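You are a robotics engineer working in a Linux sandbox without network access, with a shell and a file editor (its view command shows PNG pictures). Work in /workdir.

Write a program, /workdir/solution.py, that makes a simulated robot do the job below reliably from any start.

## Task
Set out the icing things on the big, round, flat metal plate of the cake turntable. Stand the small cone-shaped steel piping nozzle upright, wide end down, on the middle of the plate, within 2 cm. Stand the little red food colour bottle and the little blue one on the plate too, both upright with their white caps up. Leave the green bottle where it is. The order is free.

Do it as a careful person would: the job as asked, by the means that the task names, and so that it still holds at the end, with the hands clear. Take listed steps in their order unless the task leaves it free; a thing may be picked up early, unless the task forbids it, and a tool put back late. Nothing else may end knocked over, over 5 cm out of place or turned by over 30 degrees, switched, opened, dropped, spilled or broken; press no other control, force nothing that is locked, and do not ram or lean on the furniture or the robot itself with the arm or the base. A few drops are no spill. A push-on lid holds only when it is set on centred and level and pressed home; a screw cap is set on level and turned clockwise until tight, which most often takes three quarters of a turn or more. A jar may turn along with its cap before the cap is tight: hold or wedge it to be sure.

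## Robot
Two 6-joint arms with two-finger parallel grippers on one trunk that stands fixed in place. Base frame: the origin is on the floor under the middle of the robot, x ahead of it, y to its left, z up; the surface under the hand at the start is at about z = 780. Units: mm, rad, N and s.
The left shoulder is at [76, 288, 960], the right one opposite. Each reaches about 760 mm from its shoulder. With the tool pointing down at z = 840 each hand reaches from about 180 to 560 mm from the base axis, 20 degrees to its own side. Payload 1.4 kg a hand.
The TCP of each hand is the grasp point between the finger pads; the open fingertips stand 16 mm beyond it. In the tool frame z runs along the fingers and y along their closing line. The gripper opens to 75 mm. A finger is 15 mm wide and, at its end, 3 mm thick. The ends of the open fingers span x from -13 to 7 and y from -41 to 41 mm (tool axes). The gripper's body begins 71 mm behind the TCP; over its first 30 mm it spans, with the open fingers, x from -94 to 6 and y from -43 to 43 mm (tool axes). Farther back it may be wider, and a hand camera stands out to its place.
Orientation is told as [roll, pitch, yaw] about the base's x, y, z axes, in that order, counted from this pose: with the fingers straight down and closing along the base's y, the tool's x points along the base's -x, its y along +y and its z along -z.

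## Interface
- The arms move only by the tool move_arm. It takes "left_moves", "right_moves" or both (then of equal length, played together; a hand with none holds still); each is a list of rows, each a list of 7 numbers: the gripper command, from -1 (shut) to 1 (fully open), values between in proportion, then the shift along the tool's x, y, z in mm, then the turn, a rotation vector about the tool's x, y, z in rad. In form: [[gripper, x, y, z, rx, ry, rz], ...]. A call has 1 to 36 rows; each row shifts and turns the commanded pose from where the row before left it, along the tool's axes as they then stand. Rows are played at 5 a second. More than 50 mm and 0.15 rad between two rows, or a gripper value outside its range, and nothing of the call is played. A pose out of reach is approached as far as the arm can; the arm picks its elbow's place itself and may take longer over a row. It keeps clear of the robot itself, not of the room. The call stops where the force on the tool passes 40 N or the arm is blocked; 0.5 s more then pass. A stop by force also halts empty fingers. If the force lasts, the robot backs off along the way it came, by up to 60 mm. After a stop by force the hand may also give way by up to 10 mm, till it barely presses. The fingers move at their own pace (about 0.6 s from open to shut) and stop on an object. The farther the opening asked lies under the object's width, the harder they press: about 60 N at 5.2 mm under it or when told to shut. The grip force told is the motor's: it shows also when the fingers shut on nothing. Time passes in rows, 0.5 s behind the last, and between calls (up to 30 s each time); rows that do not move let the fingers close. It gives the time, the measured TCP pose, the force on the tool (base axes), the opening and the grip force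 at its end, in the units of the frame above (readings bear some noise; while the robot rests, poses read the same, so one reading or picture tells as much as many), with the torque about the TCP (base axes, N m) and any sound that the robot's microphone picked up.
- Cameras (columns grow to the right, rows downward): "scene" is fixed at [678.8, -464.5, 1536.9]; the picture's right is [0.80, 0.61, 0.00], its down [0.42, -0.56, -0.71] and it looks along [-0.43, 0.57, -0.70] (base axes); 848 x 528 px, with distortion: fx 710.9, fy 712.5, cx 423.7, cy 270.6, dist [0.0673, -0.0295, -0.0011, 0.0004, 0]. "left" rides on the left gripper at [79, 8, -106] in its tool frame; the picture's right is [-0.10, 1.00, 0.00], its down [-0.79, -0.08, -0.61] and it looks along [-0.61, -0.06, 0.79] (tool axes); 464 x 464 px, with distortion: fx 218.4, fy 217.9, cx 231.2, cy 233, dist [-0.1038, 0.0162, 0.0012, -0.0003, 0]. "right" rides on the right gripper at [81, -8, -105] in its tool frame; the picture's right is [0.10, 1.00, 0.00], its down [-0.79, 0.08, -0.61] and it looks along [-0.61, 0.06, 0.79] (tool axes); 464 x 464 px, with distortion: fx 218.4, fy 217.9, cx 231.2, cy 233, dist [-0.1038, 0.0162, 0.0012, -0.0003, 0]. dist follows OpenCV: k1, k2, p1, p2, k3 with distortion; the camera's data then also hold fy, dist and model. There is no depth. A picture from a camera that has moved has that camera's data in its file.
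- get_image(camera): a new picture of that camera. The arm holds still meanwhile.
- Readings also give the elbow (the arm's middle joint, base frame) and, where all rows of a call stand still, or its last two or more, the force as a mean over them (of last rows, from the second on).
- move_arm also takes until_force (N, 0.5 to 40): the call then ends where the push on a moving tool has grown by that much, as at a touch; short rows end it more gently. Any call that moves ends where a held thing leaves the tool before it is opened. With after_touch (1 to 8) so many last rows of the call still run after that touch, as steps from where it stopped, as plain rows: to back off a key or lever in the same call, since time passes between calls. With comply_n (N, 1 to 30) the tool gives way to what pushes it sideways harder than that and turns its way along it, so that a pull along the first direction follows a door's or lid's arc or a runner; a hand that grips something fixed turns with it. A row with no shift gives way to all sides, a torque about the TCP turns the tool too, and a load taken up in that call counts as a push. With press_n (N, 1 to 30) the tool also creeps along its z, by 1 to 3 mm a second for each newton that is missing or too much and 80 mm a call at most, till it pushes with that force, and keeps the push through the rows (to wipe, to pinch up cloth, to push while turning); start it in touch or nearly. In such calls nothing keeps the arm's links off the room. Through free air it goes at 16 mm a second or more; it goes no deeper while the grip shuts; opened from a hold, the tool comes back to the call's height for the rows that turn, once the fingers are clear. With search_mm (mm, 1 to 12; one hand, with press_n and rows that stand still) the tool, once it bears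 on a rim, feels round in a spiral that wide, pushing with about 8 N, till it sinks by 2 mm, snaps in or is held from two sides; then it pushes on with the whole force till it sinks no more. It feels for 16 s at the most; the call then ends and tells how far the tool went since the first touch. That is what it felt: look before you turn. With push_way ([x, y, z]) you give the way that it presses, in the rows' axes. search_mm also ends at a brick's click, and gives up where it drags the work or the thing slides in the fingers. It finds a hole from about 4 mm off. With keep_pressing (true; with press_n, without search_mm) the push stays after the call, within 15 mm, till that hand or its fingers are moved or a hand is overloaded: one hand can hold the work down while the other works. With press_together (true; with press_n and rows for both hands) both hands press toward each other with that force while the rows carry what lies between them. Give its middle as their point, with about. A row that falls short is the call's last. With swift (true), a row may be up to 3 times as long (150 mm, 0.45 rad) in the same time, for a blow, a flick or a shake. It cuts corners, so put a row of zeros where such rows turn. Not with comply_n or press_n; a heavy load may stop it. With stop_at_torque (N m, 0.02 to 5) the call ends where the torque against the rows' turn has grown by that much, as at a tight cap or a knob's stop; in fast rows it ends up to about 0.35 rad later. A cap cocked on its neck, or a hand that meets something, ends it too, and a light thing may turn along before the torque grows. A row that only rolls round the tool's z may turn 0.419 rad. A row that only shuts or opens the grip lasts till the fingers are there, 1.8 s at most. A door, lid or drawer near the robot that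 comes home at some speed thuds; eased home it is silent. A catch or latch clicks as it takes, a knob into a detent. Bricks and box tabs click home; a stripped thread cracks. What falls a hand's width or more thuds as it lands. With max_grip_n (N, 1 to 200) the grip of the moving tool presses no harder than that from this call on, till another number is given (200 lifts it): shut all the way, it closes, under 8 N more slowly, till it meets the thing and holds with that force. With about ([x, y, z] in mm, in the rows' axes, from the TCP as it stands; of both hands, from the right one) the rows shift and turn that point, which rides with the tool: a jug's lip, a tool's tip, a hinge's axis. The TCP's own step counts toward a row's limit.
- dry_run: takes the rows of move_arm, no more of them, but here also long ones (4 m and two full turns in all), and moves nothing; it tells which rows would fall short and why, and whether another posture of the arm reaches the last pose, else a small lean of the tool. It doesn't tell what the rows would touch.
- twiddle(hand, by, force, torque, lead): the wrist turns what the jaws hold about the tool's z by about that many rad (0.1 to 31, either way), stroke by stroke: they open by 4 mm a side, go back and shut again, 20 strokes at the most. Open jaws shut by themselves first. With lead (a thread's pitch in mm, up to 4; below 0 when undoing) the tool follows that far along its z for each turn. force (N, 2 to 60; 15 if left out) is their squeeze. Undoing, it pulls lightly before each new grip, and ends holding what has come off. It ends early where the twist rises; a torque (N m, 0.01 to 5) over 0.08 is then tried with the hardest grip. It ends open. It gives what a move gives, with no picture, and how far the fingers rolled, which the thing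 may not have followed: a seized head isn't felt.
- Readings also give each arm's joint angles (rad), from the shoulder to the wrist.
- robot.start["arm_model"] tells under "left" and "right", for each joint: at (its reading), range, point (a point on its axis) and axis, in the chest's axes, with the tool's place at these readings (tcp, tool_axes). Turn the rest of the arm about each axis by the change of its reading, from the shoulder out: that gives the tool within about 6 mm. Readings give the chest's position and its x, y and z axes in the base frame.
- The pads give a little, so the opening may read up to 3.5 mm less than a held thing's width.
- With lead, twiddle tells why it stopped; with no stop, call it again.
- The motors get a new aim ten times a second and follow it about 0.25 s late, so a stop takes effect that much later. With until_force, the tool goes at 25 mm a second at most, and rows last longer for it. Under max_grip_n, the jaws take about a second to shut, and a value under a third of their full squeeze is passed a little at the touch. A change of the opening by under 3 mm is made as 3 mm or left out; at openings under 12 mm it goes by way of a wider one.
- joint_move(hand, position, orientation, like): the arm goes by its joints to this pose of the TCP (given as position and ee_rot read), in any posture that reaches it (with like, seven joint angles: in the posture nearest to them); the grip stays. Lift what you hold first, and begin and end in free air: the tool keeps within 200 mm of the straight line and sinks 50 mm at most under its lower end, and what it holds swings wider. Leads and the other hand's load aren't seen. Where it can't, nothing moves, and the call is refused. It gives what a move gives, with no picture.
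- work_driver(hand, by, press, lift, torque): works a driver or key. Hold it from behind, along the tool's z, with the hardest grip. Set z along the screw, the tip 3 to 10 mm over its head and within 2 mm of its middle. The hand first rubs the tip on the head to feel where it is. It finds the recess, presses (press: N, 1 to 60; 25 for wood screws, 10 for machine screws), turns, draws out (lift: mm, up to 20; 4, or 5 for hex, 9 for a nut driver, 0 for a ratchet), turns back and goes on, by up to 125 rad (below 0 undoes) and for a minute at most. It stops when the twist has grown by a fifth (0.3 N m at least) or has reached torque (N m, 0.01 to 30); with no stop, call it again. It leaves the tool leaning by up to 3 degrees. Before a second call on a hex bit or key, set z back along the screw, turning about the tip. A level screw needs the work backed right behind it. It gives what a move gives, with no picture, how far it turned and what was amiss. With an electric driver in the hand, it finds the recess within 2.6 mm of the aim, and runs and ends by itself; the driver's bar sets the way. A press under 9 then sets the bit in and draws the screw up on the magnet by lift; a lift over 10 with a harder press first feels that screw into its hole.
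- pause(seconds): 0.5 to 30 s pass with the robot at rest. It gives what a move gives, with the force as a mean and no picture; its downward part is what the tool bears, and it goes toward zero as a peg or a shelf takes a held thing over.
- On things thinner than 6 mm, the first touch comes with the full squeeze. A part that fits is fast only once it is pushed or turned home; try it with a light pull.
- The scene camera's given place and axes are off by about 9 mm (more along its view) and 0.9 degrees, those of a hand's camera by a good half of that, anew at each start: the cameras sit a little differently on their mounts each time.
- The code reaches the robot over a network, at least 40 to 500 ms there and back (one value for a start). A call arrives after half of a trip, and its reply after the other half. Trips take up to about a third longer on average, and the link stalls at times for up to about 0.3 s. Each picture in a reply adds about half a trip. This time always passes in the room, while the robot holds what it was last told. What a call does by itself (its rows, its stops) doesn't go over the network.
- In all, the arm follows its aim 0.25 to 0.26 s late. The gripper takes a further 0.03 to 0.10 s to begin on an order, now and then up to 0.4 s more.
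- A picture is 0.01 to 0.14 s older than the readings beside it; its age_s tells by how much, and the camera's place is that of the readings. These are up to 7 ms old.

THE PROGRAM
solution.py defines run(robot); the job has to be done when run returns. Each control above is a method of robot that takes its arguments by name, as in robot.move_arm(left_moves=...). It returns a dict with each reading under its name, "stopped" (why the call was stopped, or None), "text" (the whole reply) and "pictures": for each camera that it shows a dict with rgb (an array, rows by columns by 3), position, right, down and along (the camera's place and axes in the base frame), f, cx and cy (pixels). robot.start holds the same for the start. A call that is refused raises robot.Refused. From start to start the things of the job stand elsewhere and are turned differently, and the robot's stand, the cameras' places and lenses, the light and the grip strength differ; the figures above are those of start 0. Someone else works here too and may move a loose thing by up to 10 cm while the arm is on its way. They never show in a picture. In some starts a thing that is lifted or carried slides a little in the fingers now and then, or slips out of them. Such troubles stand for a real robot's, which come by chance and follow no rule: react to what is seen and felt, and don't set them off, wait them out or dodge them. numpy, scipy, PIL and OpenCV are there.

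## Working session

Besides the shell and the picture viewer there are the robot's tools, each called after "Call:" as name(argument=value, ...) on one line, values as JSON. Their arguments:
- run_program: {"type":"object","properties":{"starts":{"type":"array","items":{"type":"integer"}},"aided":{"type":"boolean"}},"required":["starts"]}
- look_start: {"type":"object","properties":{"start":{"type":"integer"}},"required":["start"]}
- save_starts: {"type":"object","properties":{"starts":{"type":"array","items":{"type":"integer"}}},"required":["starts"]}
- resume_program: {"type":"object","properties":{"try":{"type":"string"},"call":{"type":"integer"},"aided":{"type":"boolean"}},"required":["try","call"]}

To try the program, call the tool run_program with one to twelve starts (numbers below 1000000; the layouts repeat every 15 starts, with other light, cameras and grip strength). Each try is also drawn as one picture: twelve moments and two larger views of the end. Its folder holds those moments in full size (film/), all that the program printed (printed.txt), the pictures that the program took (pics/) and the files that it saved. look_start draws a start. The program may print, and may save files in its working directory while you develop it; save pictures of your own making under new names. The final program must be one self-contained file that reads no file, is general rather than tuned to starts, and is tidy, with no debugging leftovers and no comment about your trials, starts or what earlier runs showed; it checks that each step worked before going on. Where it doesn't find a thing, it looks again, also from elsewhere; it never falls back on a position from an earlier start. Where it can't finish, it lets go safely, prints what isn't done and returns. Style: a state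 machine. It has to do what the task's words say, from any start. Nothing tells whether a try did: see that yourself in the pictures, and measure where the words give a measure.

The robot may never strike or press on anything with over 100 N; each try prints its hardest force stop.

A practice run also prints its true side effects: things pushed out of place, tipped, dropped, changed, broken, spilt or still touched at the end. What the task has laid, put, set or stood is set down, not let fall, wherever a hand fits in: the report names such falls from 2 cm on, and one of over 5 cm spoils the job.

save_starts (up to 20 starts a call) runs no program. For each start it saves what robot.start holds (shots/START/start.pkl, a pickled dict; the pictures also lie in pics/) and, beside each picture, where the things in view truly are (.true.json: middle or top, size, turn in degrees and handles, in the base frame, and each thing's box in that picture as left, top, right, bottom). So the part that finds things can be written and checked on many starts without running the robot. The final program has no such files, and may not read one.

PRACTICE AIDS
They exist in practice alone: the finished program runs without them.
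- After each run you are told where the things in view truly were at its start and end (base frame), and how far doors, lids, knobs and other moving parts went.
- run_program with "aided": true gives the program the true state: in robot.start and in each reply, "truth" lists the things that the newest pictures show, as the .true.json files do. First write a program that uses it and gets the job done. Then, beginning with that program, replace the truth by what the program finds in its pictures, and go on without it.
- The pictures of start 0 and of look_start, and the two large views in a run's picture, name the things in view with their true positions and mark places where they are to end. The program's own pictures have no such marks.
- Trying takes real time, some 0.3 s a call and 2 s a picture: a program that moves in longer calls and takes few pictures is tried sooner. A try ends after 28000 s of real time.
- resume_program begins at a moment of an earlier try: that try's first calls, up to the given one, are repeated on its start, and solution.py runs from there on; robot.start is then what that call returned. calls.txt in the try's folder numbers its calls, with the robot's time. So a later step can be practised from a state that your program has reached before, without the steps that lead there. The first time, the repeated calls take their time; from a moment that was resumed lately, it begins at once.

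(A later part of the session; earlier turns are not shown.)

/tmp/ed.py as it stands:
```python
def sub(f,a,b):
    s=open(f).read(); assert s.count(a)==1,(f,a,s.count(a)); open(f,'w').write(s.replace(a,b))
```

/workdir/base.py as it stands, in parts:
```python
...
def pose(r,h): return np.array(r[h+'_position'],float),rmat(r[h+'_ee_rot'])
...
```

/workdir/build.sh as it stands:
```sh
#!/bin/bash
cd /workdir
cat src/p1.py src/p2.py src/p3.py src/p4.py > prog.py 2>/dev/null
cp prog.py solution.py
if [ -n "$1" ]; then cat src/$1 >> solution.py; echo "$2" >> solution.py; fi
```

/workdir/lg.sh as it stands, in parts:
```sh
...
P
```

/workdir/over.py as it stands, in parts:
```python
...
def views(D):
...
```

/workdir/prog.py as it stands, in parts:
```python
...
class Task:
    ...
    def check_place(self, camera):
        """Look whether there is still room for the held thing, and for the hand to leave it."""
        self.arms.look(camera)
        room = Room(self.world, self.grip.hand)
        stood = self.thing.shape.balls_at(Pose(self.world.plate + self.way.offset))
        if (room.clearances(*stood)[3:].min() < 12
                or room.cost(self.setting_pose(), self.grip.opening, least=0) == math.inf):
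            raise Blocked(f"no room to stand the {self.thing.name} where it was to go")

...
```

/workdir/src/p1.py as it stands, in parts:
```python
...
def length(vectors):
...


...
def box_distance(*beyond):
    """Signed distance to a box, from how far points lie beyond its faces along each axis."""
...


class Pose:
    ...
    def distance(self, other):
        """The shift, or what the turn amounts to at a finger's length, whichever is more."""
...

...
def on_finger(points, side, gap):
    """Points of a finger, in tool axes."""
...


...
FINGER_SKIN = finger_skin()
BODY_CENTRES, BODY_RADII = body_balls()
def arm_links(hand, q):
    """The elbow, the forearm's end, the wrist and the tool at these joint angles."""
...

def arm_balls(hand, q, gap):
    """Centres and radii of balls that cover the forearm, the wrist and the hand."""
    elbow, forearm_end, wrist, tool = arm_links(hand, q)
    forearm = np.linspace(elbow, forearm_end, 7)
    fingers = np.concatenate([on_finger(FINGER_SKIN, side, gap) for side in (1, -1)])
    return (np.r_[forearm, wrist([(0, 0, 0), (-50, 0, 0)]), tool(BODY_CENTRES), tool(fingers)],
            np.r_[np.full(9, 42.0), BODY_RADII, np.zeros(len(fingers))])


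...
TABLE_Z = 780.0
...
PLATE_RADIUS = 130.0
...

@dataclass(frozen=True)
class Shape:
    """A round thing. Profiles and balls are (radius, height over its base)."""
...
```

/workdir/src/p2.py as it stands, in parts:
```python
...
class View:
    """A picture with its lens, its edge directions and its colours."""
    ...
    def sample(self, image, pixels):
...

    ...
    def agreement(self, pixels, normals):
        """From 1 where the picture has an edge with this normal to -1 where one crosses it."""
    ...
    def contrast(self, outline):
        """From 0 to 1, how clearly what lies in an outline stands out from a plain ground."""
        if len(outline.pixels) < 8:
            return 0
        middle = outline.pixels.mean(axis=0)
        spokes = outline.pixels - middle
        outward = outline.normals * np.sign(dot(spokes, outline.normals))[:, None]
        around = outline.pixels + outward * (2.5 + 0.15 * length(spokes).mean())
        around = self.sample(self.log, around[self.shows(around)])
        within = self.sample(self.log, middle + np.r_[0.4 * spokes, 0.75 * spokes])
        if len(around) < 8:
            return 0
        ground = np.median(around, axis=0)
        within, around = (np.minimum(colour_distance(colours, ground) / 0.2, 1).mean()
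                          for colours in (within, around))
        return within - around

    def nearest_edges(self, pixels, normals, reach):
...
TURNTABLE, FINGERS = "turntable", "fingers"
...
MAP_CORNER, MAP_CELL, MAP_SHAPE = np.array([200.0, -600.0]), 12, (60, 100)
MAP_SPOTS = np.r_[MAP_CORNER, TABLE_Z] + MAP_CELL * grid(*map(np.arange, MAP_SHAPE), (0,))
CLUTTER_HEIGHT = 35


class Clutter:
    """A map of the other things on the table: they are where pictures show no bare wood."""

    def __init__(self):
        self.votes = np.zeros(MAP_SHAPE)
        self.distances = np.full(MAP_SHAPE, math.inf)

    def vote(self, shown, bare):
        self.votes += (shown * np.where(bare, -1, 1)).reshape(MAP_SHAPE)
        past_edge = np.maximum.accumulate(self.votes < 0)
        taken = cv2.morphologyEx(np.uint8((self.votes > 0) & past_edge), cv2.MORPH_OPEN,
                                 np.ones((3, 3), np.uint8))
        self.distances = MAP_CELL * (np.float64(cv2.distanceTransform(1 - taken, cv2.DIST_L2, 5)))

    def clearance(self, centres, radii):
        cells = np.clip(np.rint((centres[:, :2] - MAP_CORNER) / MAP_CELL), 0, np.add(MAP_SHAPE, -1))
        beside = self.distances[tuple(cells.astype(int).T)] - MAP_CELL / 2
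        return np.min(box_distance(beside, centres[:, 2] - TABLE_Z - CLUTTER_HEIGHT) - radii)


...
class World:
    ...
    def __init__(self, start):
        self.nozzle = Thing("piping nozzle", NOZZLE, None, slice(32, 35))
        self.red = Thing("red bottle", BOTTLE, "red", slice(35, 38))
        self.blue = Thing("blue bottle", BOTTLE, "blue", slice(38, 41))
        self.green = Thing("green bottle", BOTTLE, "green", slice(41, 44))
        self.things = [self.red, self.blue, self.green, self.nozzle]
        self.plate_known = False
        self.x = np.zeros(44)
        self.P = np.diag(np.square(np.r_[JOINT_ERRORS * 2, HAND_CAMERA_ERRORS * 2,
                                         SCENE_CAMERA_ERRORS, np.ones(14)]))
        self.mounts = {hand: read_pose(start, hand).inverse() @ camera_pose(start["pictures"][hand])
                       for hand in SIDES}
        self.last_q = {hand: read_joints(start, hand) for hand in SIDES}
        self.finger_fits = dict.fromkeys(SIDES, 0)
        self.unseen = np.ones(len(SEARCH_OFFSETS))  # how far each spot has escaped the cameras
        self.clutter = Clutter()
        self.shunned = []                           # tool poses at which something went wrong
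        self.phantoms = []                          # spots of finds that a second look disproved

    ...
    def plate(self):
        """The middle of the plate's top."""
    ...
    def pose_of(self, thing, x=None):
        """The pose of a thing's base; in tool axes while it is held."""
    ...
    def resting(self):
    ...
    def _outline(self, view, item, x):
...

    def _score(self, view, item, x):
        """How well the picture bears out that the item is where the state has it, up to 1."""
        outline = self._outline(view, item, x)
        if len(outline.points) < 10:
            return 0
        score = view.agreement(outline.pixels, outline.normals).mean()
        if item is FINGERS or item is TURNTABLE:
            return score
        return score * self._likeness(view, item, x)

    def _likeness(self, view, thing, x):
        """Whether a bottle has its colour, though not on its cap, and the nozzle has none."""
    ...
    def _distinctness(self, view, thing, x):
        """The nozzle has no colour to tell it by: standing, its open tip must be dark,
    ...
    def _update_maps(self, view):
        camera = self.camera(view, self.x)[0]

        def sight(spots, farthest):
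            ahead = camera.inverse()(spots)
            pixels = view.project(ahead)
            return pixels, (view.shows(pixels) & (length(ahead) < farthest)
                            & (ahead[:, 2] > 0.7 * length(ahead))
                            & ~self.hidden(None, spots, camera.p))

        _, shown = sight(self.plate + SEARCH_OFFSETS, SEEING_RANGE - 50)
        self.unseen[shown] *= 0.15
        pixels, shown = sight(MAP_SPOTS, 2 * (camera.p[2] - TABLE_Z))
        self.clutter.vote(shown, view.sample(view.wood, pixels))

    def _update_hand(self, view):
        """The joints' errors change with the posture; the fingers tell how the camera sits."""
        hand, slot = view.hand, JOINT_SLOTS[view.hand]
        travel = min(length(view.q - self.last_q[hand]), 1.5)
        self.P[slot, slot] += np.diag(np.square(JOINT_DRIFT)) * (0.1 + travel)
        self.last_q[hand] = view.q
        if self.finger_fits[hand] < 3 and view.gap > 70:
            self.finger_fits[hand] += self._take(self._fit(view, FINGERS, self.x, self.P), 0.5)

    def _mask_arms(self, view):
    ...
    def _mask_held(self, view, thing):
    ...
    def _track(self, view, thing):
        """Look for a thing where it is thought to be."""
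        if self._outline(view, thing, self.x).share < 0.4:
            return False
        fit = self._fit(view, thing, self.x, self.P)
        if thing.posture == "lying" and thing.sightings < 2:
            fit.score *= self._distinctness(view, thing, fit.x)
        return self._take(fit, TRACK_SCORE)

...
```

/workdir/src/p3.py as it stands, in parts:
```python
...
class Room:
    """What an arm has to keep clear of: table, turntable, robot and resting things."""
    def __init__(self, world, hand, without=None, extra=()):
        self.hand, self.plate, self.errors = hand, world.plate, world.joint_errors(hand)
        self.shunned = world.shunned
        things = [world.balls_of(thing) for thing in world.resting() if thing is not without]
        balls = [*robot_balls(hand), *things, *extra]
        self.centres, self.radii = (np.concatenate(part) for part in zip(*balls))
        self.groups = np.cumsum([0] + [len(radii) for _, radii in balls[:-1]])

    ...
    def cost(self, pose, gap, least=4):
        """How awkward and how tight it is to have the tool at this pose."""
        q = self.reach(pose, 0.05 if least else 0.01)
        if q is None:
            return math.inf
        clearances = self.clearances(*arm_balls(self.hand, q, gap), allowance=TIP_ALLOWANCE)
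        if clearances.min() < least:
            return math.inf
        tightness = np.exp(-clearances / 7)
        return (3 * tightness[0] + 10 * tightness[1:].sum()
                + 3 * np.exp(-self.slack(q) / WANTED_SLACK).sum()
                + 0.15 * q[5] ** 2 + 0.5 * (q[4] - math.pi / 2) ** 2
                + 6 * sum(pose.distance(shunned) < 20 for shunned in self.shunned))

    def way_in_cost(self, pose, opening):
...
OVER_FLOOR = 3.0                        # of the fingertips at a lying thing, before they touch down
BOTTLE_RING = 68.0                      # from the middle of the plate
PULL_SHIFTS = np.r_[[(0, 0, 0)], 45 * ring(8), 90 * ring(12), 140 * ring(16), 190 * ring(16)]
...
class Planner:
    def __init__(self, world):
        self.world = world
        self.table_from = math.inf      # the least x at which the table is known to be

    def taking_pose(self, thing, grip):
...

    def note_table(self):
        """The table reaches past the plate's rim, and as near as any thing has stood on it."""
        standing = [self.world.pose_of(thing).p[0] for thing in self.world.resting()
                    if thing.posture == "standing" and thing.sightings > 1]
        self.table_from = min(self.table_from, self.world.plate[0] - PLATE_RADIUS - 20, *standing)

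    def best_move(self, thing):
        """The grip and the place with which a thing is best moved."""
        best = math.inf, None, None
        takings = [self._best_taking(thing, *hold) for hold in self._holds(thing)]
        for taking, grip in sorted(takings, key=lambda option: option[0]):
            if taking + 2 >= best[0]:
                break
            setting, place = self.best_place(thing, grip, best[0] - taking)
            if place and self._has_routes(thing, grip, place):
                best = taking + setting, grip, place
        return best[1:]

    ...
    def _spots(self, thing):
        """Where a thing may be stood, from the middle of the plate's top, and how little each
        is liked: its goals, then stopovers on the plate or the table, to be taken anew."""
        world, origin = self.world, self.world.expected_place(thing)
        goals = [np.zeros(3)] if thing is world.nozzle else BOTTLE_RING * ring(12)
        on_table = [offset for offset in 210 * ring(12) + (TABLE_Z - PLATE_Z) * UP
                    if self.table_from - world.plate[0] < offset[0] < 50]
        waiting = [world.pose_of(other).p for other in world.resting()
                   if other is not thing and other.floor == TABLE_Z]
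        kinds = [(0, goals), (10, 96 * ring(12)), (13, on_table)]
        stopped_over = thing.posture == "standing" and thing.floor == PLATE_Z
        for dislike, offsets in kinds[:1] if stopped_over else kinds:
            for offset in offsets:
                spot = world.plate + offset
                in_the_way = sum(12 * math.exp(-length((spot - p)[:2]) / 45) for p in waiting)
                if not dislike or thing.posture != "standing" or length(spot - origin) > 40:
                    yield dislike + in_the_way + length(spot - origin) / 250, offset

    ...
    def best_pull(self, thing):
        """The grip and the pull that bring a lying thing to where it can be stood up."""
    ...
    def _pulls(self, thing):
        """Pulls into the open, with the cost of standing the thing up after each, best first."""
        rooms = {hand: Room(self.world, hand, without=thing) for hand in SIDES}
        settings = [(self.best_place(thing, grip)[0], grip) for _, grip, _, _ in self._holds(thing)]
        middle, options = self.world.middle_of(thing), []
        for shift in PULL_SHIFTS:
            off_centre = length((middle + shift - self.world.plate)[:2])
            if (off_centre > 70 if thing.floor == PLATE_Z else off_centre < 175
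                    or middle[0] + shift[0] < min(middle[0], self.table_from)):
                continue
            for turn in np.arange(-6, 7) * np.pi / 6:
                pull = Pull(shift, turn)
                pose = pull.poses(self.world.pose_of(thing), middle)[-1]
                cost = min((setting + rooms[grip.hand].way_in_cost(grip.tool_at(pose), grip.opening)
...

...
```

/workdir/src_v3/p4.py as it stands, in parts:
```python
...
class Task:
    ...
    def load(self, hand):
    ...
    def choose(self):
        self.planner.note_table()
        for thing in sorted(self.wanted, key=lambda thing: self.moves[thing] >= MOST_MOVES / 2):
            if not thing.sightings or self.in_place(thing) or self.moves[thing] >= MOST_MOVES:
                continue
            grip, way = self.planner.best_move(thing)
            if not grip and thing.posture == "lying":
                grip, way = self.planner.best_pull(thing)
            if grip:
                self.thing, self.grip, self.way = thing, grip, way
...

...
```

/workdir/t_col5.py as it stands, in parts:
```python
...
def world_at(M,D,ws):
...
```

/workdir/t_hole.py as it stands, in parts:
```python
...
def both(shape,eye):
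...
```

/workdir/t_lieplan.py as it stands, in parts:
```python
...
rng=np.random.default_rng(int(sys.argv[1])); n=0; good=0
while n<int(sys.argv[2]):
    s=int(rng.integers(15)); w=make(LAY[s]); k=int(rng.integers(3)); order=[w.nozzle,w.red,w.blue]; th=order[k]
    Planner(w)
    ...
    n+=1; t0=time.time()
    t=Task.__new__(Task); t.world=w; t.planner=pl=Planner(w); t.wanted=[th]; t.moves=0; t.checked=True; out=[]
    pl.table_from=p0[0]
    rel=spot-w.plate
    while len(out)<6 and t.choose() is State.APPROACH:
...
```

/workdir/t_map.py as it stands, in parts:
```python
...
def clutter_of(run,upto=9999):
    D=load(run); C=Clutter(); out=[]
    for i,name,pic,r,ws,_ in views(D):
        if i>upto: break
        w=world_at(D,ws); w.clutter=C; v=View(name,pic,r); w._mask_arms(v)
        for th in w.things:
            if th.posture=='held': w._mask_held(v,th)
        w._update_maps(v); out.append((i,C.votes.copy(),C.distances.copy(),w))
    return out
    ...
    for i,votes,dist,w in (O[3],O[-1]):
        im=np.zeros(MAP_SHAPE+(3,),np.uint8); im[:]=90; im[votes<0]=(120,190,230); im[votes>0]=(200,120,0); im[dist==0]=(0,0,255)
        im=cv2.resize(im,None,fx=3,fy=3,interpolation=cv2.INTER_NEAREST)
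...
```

View /tmp/m.png

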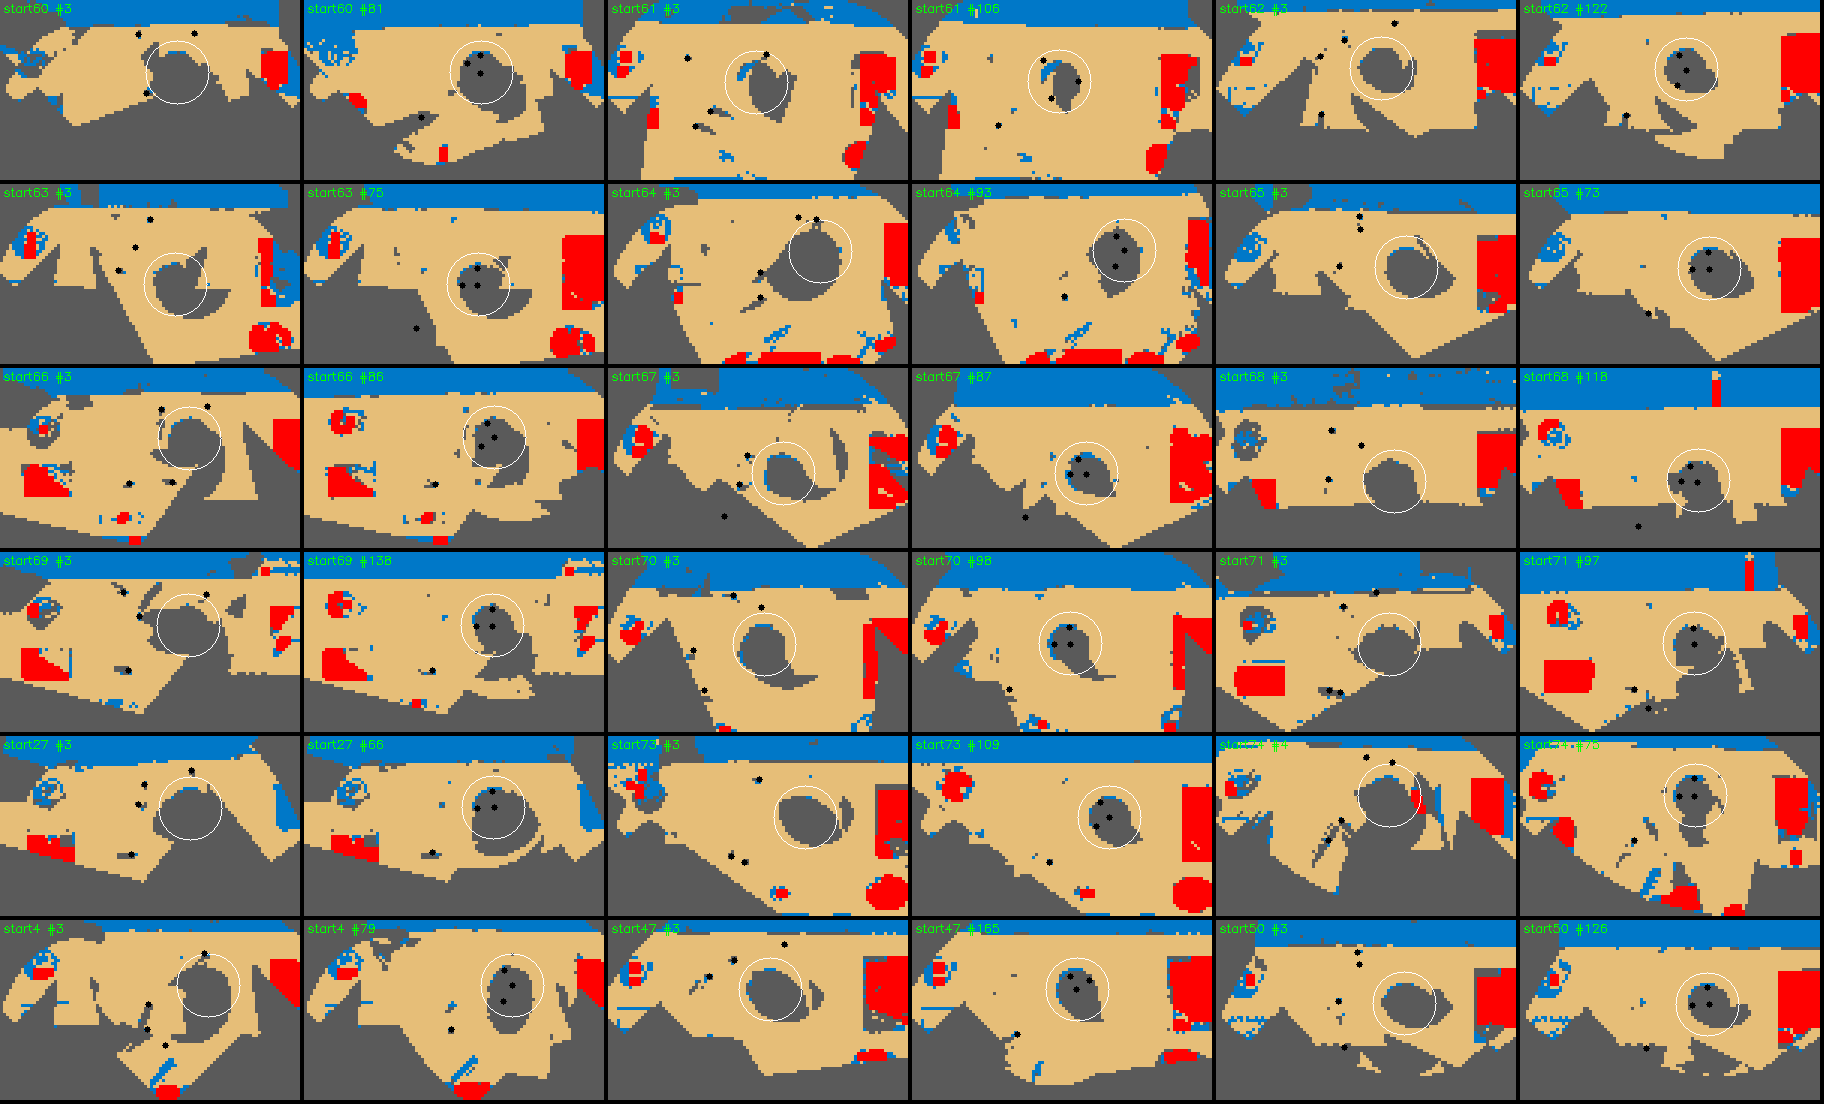

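```bash
cd /workdir; python3 - <<'E'
import sys; sys.path.insert(0,'/tmp')
from ed import sub
f='src/p2.py'
s=open(f).read(); a=s.index('class Clutter:'); b=s.index('@dataclass\nclass Fit')
s=s[:a]+'''class TableMap:
    """Where the table begins and what else is on it, from where pictures show bare wood."""

    def __init__(self):
        self.votes = np.zeros(MAP_SHAPE)
        self.edge = math.inf                        # the x of its near edge
        self.to_clutter = np.full(MAP_SHAPE, 1e4)

    def vote(self, shown, bare):
        self.votes += (shown * np.where(bare, 1, -1)).reshape(MAP_SHAPE)
        rows = np.flatnonzero(np.sign(self.votes).sum(axis=1) > 10)
        if len(rows):
            self.edge = MAP_CORNER[0] + MAP_CELL * rows[0]
            clutter = np.uint8(self.votes < -1)
            clutter[:rows[0] + 1] = 0
            clutter = cv2.morphologyEx(clutter, cv2.MORPH_OPEN, np.ones((3, 3), np.uint8))
            cells = np.minimum(cv2.distanceTransform(1 - clutter, cv2.DIST_L2, 5), 100)
            self.to_clutter = MAP_CELL * (cells - 0.5)

    def clearance(self, centres, radii):
        """How far these balls keep from the clutter."""
        cells = np.rint((centres[:, :2] - MAP_CORNER) / MAP_CELL).astype(int)
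        beside = self.to_clutter[tuple(np.clip(cells, 0, np.subtract(MAP_SHAPE, 1)).T)]
        return np.min(box_distance(beside, centres[:, 2] - TABLE_Z - CLUTTER_HEIGHT) - radii)


'''+s[b:]
s=s.replace('CLUTTER_HEIGHT = 35\n\n\n\n','CLUTTER_HEIGHT = 35\n\n\n')
open(f,'w').write(s)
sub(f,'''        self.clutter = Clutter()
''','')
sub(f,'''        self.plate_known = False
''','''        self.plate_known = False
        self.table = TableMap()
''')
sub(f,'self.clutter.vote(','self.table.vote(')
sub(f,'''    def _score(self, view, item, x):
        """How well the picture bears out that the item is where the state has it, up to 1."""
        outline = self._outline(view, item, x)
        if len(outline.points) < 10:
            return 0
        score = view.agreement(outline.pixels, outline.normals).mean()
        if item is FINGERS or item is TURNTABLE:
            return score
        return score * self._likeness(view, item, x)
''','''    def _score(self, view, item, x, least_likeness=0):
        """How well the picture bears out that the item is where the state has it, up to 1."""
        outline = self._outline(view, item, x)
        if len(outline.points) < 10:
            return 0
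        score = view.agreement(outline.pixels, outline.normals).mean()
        if item is FINGERS or item is TURNTABLE:
            return score
        return score * max(self._likeness(view, item, x), least_likeness)
''')
sub(f,'''        if thing.posture == "lying" and thing.sightings < 2:
            fit.score *= self._distinctness(view, thing, fit.x)
''','''        if fit.score and thing.sightings > 1:   # a clear outline will do where a shadow dulls it
            fit.score = self._score(view, thing, fit.x, least_likeness=0.6)
        elif thing.posture == "lying":
            fit.score *= self._distinctness(view, thing, fit.x)
''')
f='src/p1.py'
sub(f,'''def arm_balls(hand, q, gap):
    """Centres and radii of balls that cover the forearm, the wrist and the hand."""
    elbow, forearm_end, wrist, tool = arm_links(hand, q)
    forearm = np.linspace(elbow, forearm_end, 7)
    fingers = np.concatenate([on_finger(FINGER_SKIN, side, gap) for side in (1, -1)])
    return (np.r_[forearm, wrist([(0, 0, 0), (-50, 0, 0)]), tool(BODY_CENTRES), tool(fingers)],
            np.r_[np.full(9, 42.0), BODY_RADII, np.zeros(len(fingers))])
''','''def hand_balls(tool, gap):
    """Centres and radii of balls that cover a hand with this tool pose."""
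    fingers = np.concatenate([on_finger(FINGER_SKIN, side, gap) for side in (1, -1)])
    return tool(np.r_[BODY_CENTRES, fingers]), np.r_[BODY_RADII, np.zeros(len(fingers))]


def arm_balls(hand, q, gap):
    """The same for the forearm, the wrist and the hand."""
    elbow, forearm_end, wrist, tool = arm_links(hand, q)
    centres, radii = hand_balls(tool, gap)
    return (np.r_[np.linspace(elbow, forearm_end, 7), wrist([(0, 0, 0), (-50, 0, 0)]), centres],
            np.r_[np.full(9, 42.0), radii])
''')
f='src/p3.py'
sub(f,'''        self.shunned = world.shunned
''','''        self.table, self.shunned = world.table, world.shunned
''')
sub(f,'''                + 0.15 * q[5] ** 2 + 0.5 * (q[4] - math.pi / 2) ** 2
                + 6 * sum(pose.distance(shunned) < 20 for shunned in self.shunned))
''','''                + 0.15 * q[5] ** 2 + 0.5 * (q[4] - math.pi / 2) ** 2 + self.risk(pose, gap))

    def risk(self, pose, gap):
        """The part of the cost that is for clutter near a pose, and for earlier trouble there."""
        return (20 * math.exp(-max(self.table.clearance(*hand_balls(pose, gap)), 0) / 15)
                + 6 * sum(pose.distance(shunned) < 20 for shunned in self.shunned))
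''')
sub(f,'''        self.table_from = math.inf      # the least x at which the table is known to be
''','')
s=open(f).read(); a=s.index('    def note_table'); b=s.index('    def best_move')
s=s[:a]+'''    def plan(self, thing):
        """The grip for a thing's next move, and its place or its pull; or None for both."""
        grip, place = self.best_move(thing)
        if thing.posture == "lying" and (not grip or self._risk(thing, grip) > 15):
            straddle, pull = self.best_pull(thing)
            if pull:
                return straddle, pull
        return grip, place

    def _risk(self, thing, grip):
        return Room(self.world, grip.hand).risk(self.taking_pose(thing, grip), grip.opening)

'''+s[b:]
open(f,'w').write(s)
sub(f,'if self.table_from - world.plate[0] < offset[0] < 50]','if world.table.edge + FROM_EDGE - world.plate[0] < offset[0] < 50]')
sub(f,'min(middle[0], self.table_from)):','min(middle[0], self.world.table.edge + FROM_EDGE)):')
sub(f,'''BOTTLE_RING = 68.0 ''','''FROM_EDGE = 35.0                        # of the table, for a thing that is left on it
BOTTLE_RING = 68.0 ''')
f='src/p4.py'
sub(f,'''        self.planner.note_table()
''','')
sub(f,'''            grip, way = self.planner.best_move(thing)
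            if not grip and thing.posture == "lying":
                grip, way = self.planner.best_pull(thing)
''','''            grip, way = self.planner.plan(thing)
''')
E
./build.sh; awk 'length>100' solution.py; sed -i 's/C=Clutter()/C=TableMap()/; s/w.clutter=C/w.table=C/; s/C.distances.copy()/C.to_clutter.copy()/; s/im\[votes<0\]=(120/im[votes>0]=(120/; s/im\[votes>0\]=(200/im[votes<0]=(200/; s/im\[dist==0\]/im[dist<0]/' t_map.py
cat > t_edge.py <<'E'
import glob,sys
from t_map import *
for f in sorted(glob.glob('runs/02[1-4]*/log.pkl')):
    run=f.split('/')[1]
    D=load(run); C=TableMap(); E=[]; near=[]
    for i,name,pic,r,ws,_ in views(D):
        w=world_at(D,ws); w.table=C; v=View(name,pic,r); w._mask_arms(v)
        for th in w.things:
            if th.posture=='held': w._mask_held(v,th)
        w._update_maps(v); E.append(C.edge)
        d=length((MAP_SPOTS-w.plate)[:,:2])[C.to_clutter.ravel()<0]; near.append(round(d.min()) if len(d) else 999)
        if len(E)==4: old=min([w.plate[0]-150]+[w.pose_of(t).p[0] for t in w.resting()])
    print(run,int(run.split('start')[1])%15,'edge',E[2],min(E[2:]),max(E[2:]),'old from',round(old),'nearest clutter',min(near),near[-1],flush=True)
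E
python3 t_edge.py
```

```text
021_start34 4 edge 260.0 248.0 260.0 old from 315 nearest clutter 252 254
021_start44 14 edge 248.0 248.0 248.0 old from 284 nearest clutter 333 333
021_start48 3 edge 296.0 296.0 308.0 old from 346 nearest clutter 337 341
021_start50 5 edge 308.0 308.0 308.0 old from 325 nearest clutter 289 297
021_start52 7 edge 344.0 344.0 368.0 old from 377 nearest clutter 366 373
021_start53 8 edge 344.0 344.0 356.0 old from 441 nearest clutter 999 999
021_start55 10 edge 332.0 332.0 344.0 old from 362 nearest clutter 43 43
021_start58 13 edge 308.0 308.0 308.0 old from 345 nearest clutter 295 306
022_start12 12 edge 320.0 308.0 320.0 old from 336 nearest clutter 999 999
022_start27 12 edge 320.0 308.0 320.0 old from 334 nearest clutter 999 999
022_start31 1 edge 320.0 320.0 320.0 old from 386 nearest clutter 395 401
022_start4 4 edge 248.0 248.0 248.0 old from 306 nearest clutter 236 260
022_start40 10 edge 344.0 344.0 344.0 old from 374 nearest clutter 999 999
022_start41 11 edge 344.0 344.0 344.0 old from 356 nearest clutter 558 558
022_start47 2 edge 248.0 248.0 260.0 old from 294 nearest clutter 375 375
022_start58 13 edge 308.0 308.0 308.0 old from 345 nearest clutter 292 293
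023_start4 4 edge 248.0 248.0 248.0 old from 307 nearest clutter 418 418
023_start47 2 edge 248.0 248.0 260.0 old from 294 nearest clutter 379 382
023_start60 0 edge 308.0 296.0 308.0 old from 328 nearest clutter 486 486
023_start63 3 edge 296.0 296.0 308.0 old from 340 nearest clutter 338 338
023_start65 5 edge 308.0 308.0 320.0 old from 328 nearest clutter 284 291
023_start66 6 edge 308.0 296.0 308.0 old from 327 nearest clutter 395 395
023_start67 7 edge 368.0 356.0 368.0 old from 468 nearest clutter 337 338
023_start74 14 edge 248.0 248.0 248.0 old from 283 nearest clutter 275 324
024_start61 1 edge 296.0 296.0 308.0 old from 375 nearest clutter 406 410
024_start62 2 edge 248.0 248.0 260.0 old from 289 nearest clutter 383 383
024_start64 4 edge 260.0 248.0 260.0 old from 316 nearest clutter 258 259
024_start68 8 edge 356.0 356.0 368.0 old from 446 nearest clutter 333 335
024_start69 9 edge 308.0 308.0 308.0 old from 339 nearest clutter 419 419
024_start70 10 edge 344.0 344.0 344.0 old from 370 nearest clutter 321 324
024_start71 11 edge 368.0 356.0 368.0 old from 359 nearest clutter 420 420
024_start73 13 edge 308.0 308.0 308.0 old from 372 nearest clutter 292 293
```

```bash
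cd /workdir; python3 - <<'E'
import sys; sys.path.insert(0,'/tmp')
from ed import sub
sub('src/p2.py','''        self.table.vote(shown, view.sample(view.wood, pixels))
''','''        shown &= length((MAP_SPOTS - self.plate)[:, :2]) > PLATE_RADIUS
        self.table.vote(shown, view.sample(view.wood, pixels))
''')
sub('t_plan.py','''    return w
def desc''','''    w.table.edge=min(L['plate'][0]-150,L['nozzle'][0],L['red'][0])-30+shift[0]
    return w
def desc''')
sub('t_lieplan.py','t.moves=0;','t.moves={th:0};')
sub('t_lieplan.py','    pl.table_from=p0[0]\n','''    e=w.table.edge; bare=(MAP_SPOTS[:,0]>e)&~((MAP_SPOTS[:,0]>395)&(MAP_SPOTS[:,0]<695)&(MAP_SPOTS[:,1]>max(415,w.plate[1]+240)))
    for _ in range(2): w.table.vote(np.ones(len(bare),bool),bare)
''')
sub('t_lieplan.py','k=int(rng.integers(3));','k=0;')
E
./build.sh; (timeout 550 python3 t_lieplan.py 1 25 > /tmp/l1.txt &  timeout 550 python3 t_lieplan.py 2 25 > /tmp/l2.txt; wait); cat /tmp/l1.txt /tmp/l2.txt | cut -c1-200
```

```text
7 pip FAIL 4s z874 r17@20 a342: 
9 pip ok 8s z874 r87@-144 a10: PULL l op75 [32. 32.] 60 | l h20 op50 p1.1 clr3 u0.0 @0
14 pip FAIL 7s z780 r148@165 a145: 
0 pip ok 6s z780 r161@-72 a101: PULL r op75 [ -0. -190.] 0 | r h20 op50 p1.1 clr13 u0.0 @0
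11 pip ok 8s z780 r167@131 a261: PULL l op75 [-45.  0.] -30 | l h20 op50 p1.1 clr13 u0.0 @0
10 pip ok 13s z780 r117@172 a349: PULL r op75 [-45. 78.] 0 | PULL l op75 [ 0. 45.] 60 | l h20 op50 p1.1 clr13 u0.0 @0
6 pip ok 6s z874 r70@8 a280: PULL l op75 [-78. 45.] -30 | l h20 op50 p1.1 clr3 u0.0 @0
6 pip ok 7s z780 r125@135 a190: PULL l op75 [-45. 78.] -90 | l h20 op50 p1.1 clr13 u0.0 @0
6 pip ok 7s z874 r68@104 a307: PULL l op75 [0. 0.] -60 | l h20 op50 p1.1 clr3 u0.0 @0
5 pip ok 7s z780 r164@-123 a183: PULL r op75 [-45.  0.] -30 | r h20 op50 p1.1 clr13 u0.0 @0
0 pip FAIL 6s z780 r122@165 a295: 
13 pip ok 15s z780 r158@165 a289: PULL l op75 [ 0. 90.] 0 | PULL l op75 [ 0. 45.] -30 | l h19 op50 p1.2 clr8 u0.0 @0
9 pip FAIL 5s z780 r106@169 a3: 
6 pip FAIL 5s z780 r130@-148 a101: 
12 pip FAIL 17s z780 r122@177 a347: PULL r op75 [ -0. -140.] 0
5 pip ok 7s z780 r173@74 a152: PULL l op40 [-190.  0.] 90 | l h19 op50 p1.2 clr13 u0.0 @0
7 pip ok 6s z780 r200@-93 a331: PULL r op75 [-78. -45.] -60 | r h20 op50 p1.1 clr13 u0.0 @0
1 pip ok 1s z874 r88@85 a88: l h20 op50 p1.1 clr3 u0.0 @0
13 pip ok 30s z780 r200@106 a23: PULL l op56 [-90.  0.] 60 | PULL l op75 [ 0. 45.] 0 | PULL l op75 [ -0. -45.] 60 | l h16 op50 p1.1 clr13 u0.0 @0
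2 pip ok 4s z874 r80@72 a114: l h19 op50 p-0.9 clr3 u0.0 RELAY[ 0. 96. 0.] | l h16 op50 p0.3 clr6 u0.0 @0
8 pip FAIL 21s z874 r30@169 a2: PULL l op75 [78. 45.] 0 | PULL l op75 [-90.  0.] 0 | PULL l op75 [90. 0.] 0 | PULL l op75 [-90.  0.] 0 | PULL l op75 [90. 0.] 0 | PULL l op75 [-90.  0.] 0
9 pip FAIL 5s z780 r112@163 a228: 
7 pip ok 2s z874 r100@-106 a155: l h19 op50 p-0.9 clr3 u0.0 RELAY[-48. 83.  0.] | l h16 op50 p0.8 clr5 u0.0 @0
1 pip ok 3s z780 r168@113 a123: l h19 op50 p-0.9 clr13 u0.0 RELAY[ 0. 96. 0.] | l h16 op50 p0.6 clr5 u0.0 @0
11 pip ok 7s z780 r135@85 a88: PULL l op75 [-140.  0.] 0 | l h20 op50 p1.1 clr13 u0.0 @0
17 25
12 pip ok 5s z780 r111@156 a107: PULL l op40 [ 0. 140.] 30 | l h20 op50 p1.1 clr13 u0.0 @0
5 pip ok 7s z874 r22@22 a262: PULL l op75 [-78. -45.] -30 | l h20 op50 p1.1 clr3 u0.0 @0
8 pip ok 5s z780 r150@-143 a237: PULL r op75 [-45.  0.] -30 | l h20 op50 p1.1 clr13 u0.0 @0
11 pip ok 3s z874 r49@-106 a241: r h19 op50 p-0.9 clr3 u0.0 RELAY[-48. -83.  0.] | l h16 op50 p0.6 clr5 u0.0 @0
14 pip ok 8s z780 r150@111 a246: PULL l op75 [-73. 176.] 30 | l h20 op50 p1.1 clr13 u0.0 @0
4 pip ok 5s z874 r102@-49 a184: l h19 op50 p-0.9 clr3 u0.0 RELAY[-48. -83.  0.] | l h16 op50 p0.2 clr7 u0.0 @0
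14 pip FAIL 6s z780 r133@-166 a333: 
10 pip ok 6s z780 r119@-171 a38: PULL r op75 [-54. 129.] 0 | l h19 op50 p1.2 clr13 u0.0 @0
7 pip ok 8s z780 r179@160 a306: PULL l op75 [-45.  0.] -60 | l h20 op50 p1.1 clr13 u0.0 @0
8 pip ok 1s z874 r99@176 a214: l h20 op50 p1.1 clr3 u0.0 @0
7 pip ok 2s z780 r200@-180 a221: l h20 op50 p1.1 clr13 u0.0 @0
1 pip ok 3s z780 r165@117 a122: l h19 op50 p-0.9 clr13 u0.0 RELAY[ 0. 96. 0.] | l h16 op50 p0.6 clr5 u0.0 @0
4 pip ok 7s z780 r149@-74 a301: PULL r op75 [-99. -99.] 0 | r h20 op50 p1.1 clr13 u0.0 @0
11 pip ok 7s z874 r47@79 a276: PULL l op75 [-78. -45.] -30 | r h19 op50 p-0.9 clr3 u0.0 RELAY[-48. -83.  0.] | l h16 op50 p0.6 clr5 u0.0 @0
14 pip FAIL 5s z780 r110@155 a65: 
1 pip ok 8s z780 r140@164 a300: PULL l op75 [ 0. 190.] -60 | l h20 op50 p1.1 clr13 u0.0 @0
8 pip ok 3s z874 r58@16 a223: PULL l op75 [-78. 45.] 0 | l h20 op50 p1.1 clr3 u0.0 @0
11 pip FAIL 5s z874 r17@84 a2: 
11 pip ok 3s z874 r71@114 a109: l h19 op50 p-0.9 clr3 u0.0 RELAY[ 0. 96. 0.] | l h16 op50 p0.6 clr5 u0.0 @0
10 pip ok 7s z780 r112@115 a346: PULL l op75 [-129.  54.] 30 | l h18 op50 p1.4 clr13 u0.0 RELAY[ 0. 96. 0.] | l h16 op50 p0.7 clr5 u0.0 @0
14 pip ok 5s z874 r7@74 a277: r h19 op50 p-0.9 clr3 u0.0 RELAY[-83. 48.  0.] | l h16 op50 p0.2 clr7 u0.0 @0
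1 pip ok 5s z874 r104@-12 a241: r h19 op50 p-0.9 clr3 u0.0 RELAY[-83. 48.  0.] | l h16 op50 p0.6 clr5 u0.0 @0
7 pip FAIL 13s z874 r95@-141 a290: PULL l op75 [45. 78.] 0 | PULL l op75 [ 45. -78.] 0
1 pip ok 0s z780 r168@133 a69: l h20 op50 p1.1 clr13 u0.0 @0
7 pip ok 12s z780 r253@-170 a1: PULL l op75 [0. 0.] -60 | r h20 op50 p1.1 clr13 u0.0 @0
21 25
```

```bash
cd /workdir; for f in runs/*/printed.txt; do if grep -q -E "slipped out|slid in" $f; then echo "$(dirname $f | cut -d/ -f2): $(grep -E 'slipped|slid|left the tool|not done|DEVDROP' $f | sed -e 's/the commanded pose.*//' -e 's/piping //' -e 's/ the fingers//' -e 's/the held thing //' | tr '\n' ';' | cut -c1-230)"; fi; done; ls -d runs/*_start* | wc -l
```

```text
014_start30: the nozzle has slipped out of;states 39 pics 26 real 487 ['DEVDROP pip'];
014_start34: the nozzle has slipped out of;the red bottle has slipped out of;the blue bottle has slipped out of;not done: the nozzle hasn't been stood in its place;not done: the red bottle hasn't been stood in its place;not done: the blue bott
014_start42: the nozzle has slipped out of;the red bottle has slipped out of;states 45 pics 30 real 633 ['DEVDROP pip', 'DEVDROP red', 'red lying'];
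019_start46: CARRY: stopped in row 10 (left hand): left the tool; ;the nozzle has slipped out of;not done: the nozzle hasn't been stood in its place;not done: the red bottle hasn't been stood in its place;not done: the blue bottle hasn't been 
021_start34: the nozzle has slipped out of;the blue bottle has slipped out of;states 65 pics 43 real 708 ['DEVDROP pip', 'DEVDROP blu', 'blu pull', 'blu lying', 'blu lying'];
021_start44: the nozzle has slipped out of;the red bottle has slipped out of;not done: the red bottle hasn't been stood in its place;states 93 pics 79 real 1095 ['pip standing', 'DEVDROP pip', 'pip lying', 'DEVDROP red', 'red pull'];
021_start48: the nozzle has slipped out of;the red bottle has slipped out of;states 50 pics 30 real 515 ['DEVDROP pip', 'DEVDROP red'];
021_start50: the nozzle has slipped out of;states 48 pics 30 real 679 ['DEVDROP pip', 'pip pull', 'pip lying'];
021_start52: the nozzle has slipped out of;states 53 pics 33 real 636 ['DEVDROP pip', 'pip lying'];
021_start53: the nozzle has slipped out of;states 41 pics 25 real 445 ['DEVDROP pip'];
021_start55: the nozzle has slid in;the nozzle has slipped out of;the blue bottle has slipped out of;states 51 pics 31 real 554 ['DEVDROP pip', 'DEVDROP blu', 'blu lying'];
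021_start58: the nozzle has slipped out of;states 86 pics 62 real 633 ['DEVDROP pip'];
022_start31: the nozzle has slid in;
022_start4: CARRY: stopped in row 6 (left hand): left the tool; ;the nozzle has slipped out of;CARRY: stopped in row 28 (right hand): left the tool; ;the nozzle has slid in;the nozzle has slipped out of;SET_DOWN: stopped in row 1 (right hand)
024_start61: the nozzle has slipped out of;not done: the nozzle hasn't been stood in its place;states 47 pics 40 real 689 ['DEVDROP pip'];
024_start62: the nozzle has slipped out of;states 51 pics 36 real 616 ['DEVDROP pip'];
024_start64: the nozzle has slipped out of;states 45 pics 31 real 482 ['DEVDROP pip'];
024_start68: the nozzle has slipped out of;the red bottle has slipped out of;states 49 pics 35 real 502 ['DEVDROP pip', 'DEVDROP red', 'red lying'];
024_start69: the nozzle has slipped out of;CARRY: stopped in row 19 (left hand): left the tool; ;the nozzle has slipped out of;states 61 pics 44 real 673 ['DEVDROP pip', 'pip pull', 'pip lying'];
024_start70: the nozzle has slipped out of;states 42 pics 30 real 445 ['DEVDROP pip'];
024_start71: the nozzle has slipped out of;the blue bottle has slipped out of;not done: the blue bottle hasn't been stood in its place;states 44 pics 33 real 472 ['DEVDROP pip', 'DEVDROP blu'];
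024_start73: the nozzle has slipped out of;states 48 pics 35 real 499 ['DEVDROP pip'];
027_start111: the nozzle has slid in;
027_start112: CARRY: stopped in row 15 (left hand): left the tool; ;the nozzle has slipped out of;not done: the nozzle hasn't been stood in its place;
036_start135: CARRY: stopped in row 8 (left hand): left the tool; ;the nozzle has slipped out of;not done: the nozzle hasn't been stood in its place;
036_start137: the nozzle has slid in;
036_start143: the nozzle has slid in;
135
```

```bash
cd /workdir; ./build.sh devlog.py "RESUME=1"; sed -n 14,22p runs/036_start135/calls.txt
```

```text
14 31.1 s get_image
15 34.9 s move_arm
16 36.1 s move_arm
17 37.9 s move_arm
18 38.3 s get_image
19 40.5 s get_image
20 44.6 s move_arm
21 45.1 s get_image
22 53.9 s move_arm
```

Call:
resume_program(try="036_start135", call=17, aided=false)

```text
start 135: the program ran to its end; ended at 345 s after 140 calls; force stops 0; side effects: none; picture: runs/037_start135/film.png
truly, at the start (base frame, mm): piping nozzle middle [332.0, 170.0, 801.0], turned -122.0 degrees; cake turntable plate top top [488.0, 100.0, 874.0], turned 90.0 degrees; food colour bottle middle [334.0, -56.0, 817.0], turned 160.0 degrees; food colour bottle middle [571.0, -23.0, 817.0], turned 172.0 degrees; oil dish middle [420.0, -460.0, 798.0], turned 90.0 degrees; cake turntable plate middle [488.0, 100.0, 868.0], turned to -0.0 degrees (shut 0.0, open 360.0); small baking tin middle [640.0, -460.0, 787.0], turned 90.0 degrees; food colour bottle middle [668.0, -140.0, 817.0], turned 90.0 degrees; cake turntable middle [488.0, 100.0, 820.0], turned -90.0 degrees; pastry brush middle [800.0, -300.0, 785.0], turned 90.0 degrees
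truly, at the end (base frame, mm): piping nozzle middle [485.0, 97.0, 895.0], turned -82.0 degrees; cake turntable plate top top [488.0, 100.0, 874.0], turned 82.0 degrees; food colour bottle middle [421.0, 102.0, 911.0], turned -170.0 degrees; food colour bottle middle [452.0, 46.0, 911.0], turned -170.0 degrees; oil dish middle [420.0, -460.0, 798.0], turned 90.0 degrees; dumpling wrapper press middle [545.0, 500.0, 808.0], turned -90.0 degrees; cake turntable plate middle [488.0, 100.0, 868.0], turned to -7.5 degrees (shut 0.0, open 360.0); cake turntable middle [488.0, 100.0, 820.0], turned -90.0 degrees; small baking tin middle [640.0, -460.0, 787.0], turned 90.0 degrees
truly, parts that move: cake turntable plate turns from 0 (shut) to 360 (open) degrees: -0 at the start, -7.5 to -0 on the way, -7.5 at the end; table drawer eight slides from 0 (shut) to 270 (open) mm: 0 at the start, 0 to 0 on the way, 0 at the end; table drawer seven slides from 0 (shut) to 270 (open) mm: 0 at the start, 0 to 0 on the way, 0 at the end; table drawer nine slides from 0 (shut) to 270 (open) mm: 0 at the start, 0 to 0 on the way, 0 at the end; dumpling wrapper press lever turns from 0 (shut) to 100 (open) degrees: 100 at the start, 100 to 100 on the way, 100 at the end
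CARRY: stopped in row 34 (left hand): the held thing left the tool; the commanded pose is now the measured one
the piping nozzle has slipped out of the fingers
states 53 pics 38 real 609 ['pip pull', 'pip pull', 'pip lying', 'pip lying']
```

```bash
cd /workdir; ./lg.sh 037_start135 0 100 s | cut -c1-170; ./build.sh devlog.py
```

```text
 #1 t43 l rows2 g1.00 pos[332.5 169.1 913.3] F[-0.7 0.3 0. ] gap74.9 gf0.1
[0] plan piping nozzle lying left h3 op75.0 pitch 0.80 spin 0 -> Pull(([ 0., 190., 0.]), turn=(0.0))
[4]ALIGN [12]PULL  #13 t75 l rows2 g-1.00 pos[342. 154.3 802.5] F[-0.3 0.7 1.9] gap23.9 gf7.6
 #18 t85 l rows2 g1.00 pos[348.9 348.6 799.3] F[-1.6 -1.3 0.5] gap74.9 gf0.1
[21] plan piping nozzle lying left h15 op75.0 pitch 0.10 spin 0 -> Pull(([ 0., 90., 0.]), turn=(0.0))
[25]ALIGN [32]PULL  #33 t123 l rows2 g-1.00 pos[358.2 331.4 796.9] F[-0.7 -0.2 1.2] gap21.8 gf5.7
 #38 t132 l rows2 g1.00 pos[349.5 415.1 799.7] F[-1.8 -1.4 5.7] gap74.4 gf0.0
[41] plan piping nozzle lying left h16 op38 pitch -0.60 spin 0 -> Place(([0., 0., 0.]), yaw=(5.86))
[45]ALIGN [52]GRASP  #53 t162 l rows2 g-1.00 pos[361.6 415.1 795.8] F[-1.1 -0.3 0.8] gap22.6 gf7.0
[54]CARRY  #56 t173 l rows36 g-1.00 pos[471.2 97.5 990.8] F[ 0.2 -0.1 0.1] gap0.0 gf45.3 STOP stopped in row 34 (left hand): the held thing left the tool; the commanded p
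[56] PRINT CARRY: stopped in row 34 (left hand): the held thing left the tool; the commanded pose is now the measured one
[56]RECOVER [57] PRINT the piping nozzle has slipped out of the fingers
 #58 t176 l rows2 g0.01 pos[471.2 97.5 990.8] F[ 0.1 0.4 -0.8] gap38.0 gf0.1
[60] plan piping nozzle lying left h20 op50 pitch -0.60 spin 0 -> Place(([0., 0., 0.]), yaw=(5.86))
[64]ALIGN [71]GRASP  #72 t205 l rows2 g-1.00 pos[513.8 176.5 894.8] F[ 2.8 -0.6 0.4] gap15.1 gf6.3
[73]CARRY [77]SET_DOWN [81]RELEASE  #82 t227 l rows2 g0.33 pos[474.8 99.6 913.6] F[ 1.1 -0.4 0.8] gap49.9 gf0.1
[84] plan red bottle standing left h28 op56 pitch 0.30 spin 318 -> Place(([-68., 0., 0.]), yaw=(6.07))
[88]ALIGN [93]GRASP  #94 t258 l rows2 g-1.00 pos[328.6 -63.5 815.4] F[-0.8 0.8 -0.1] gap25.0 gf16.8
[95]CARRY [98]SET_DOWN 
```

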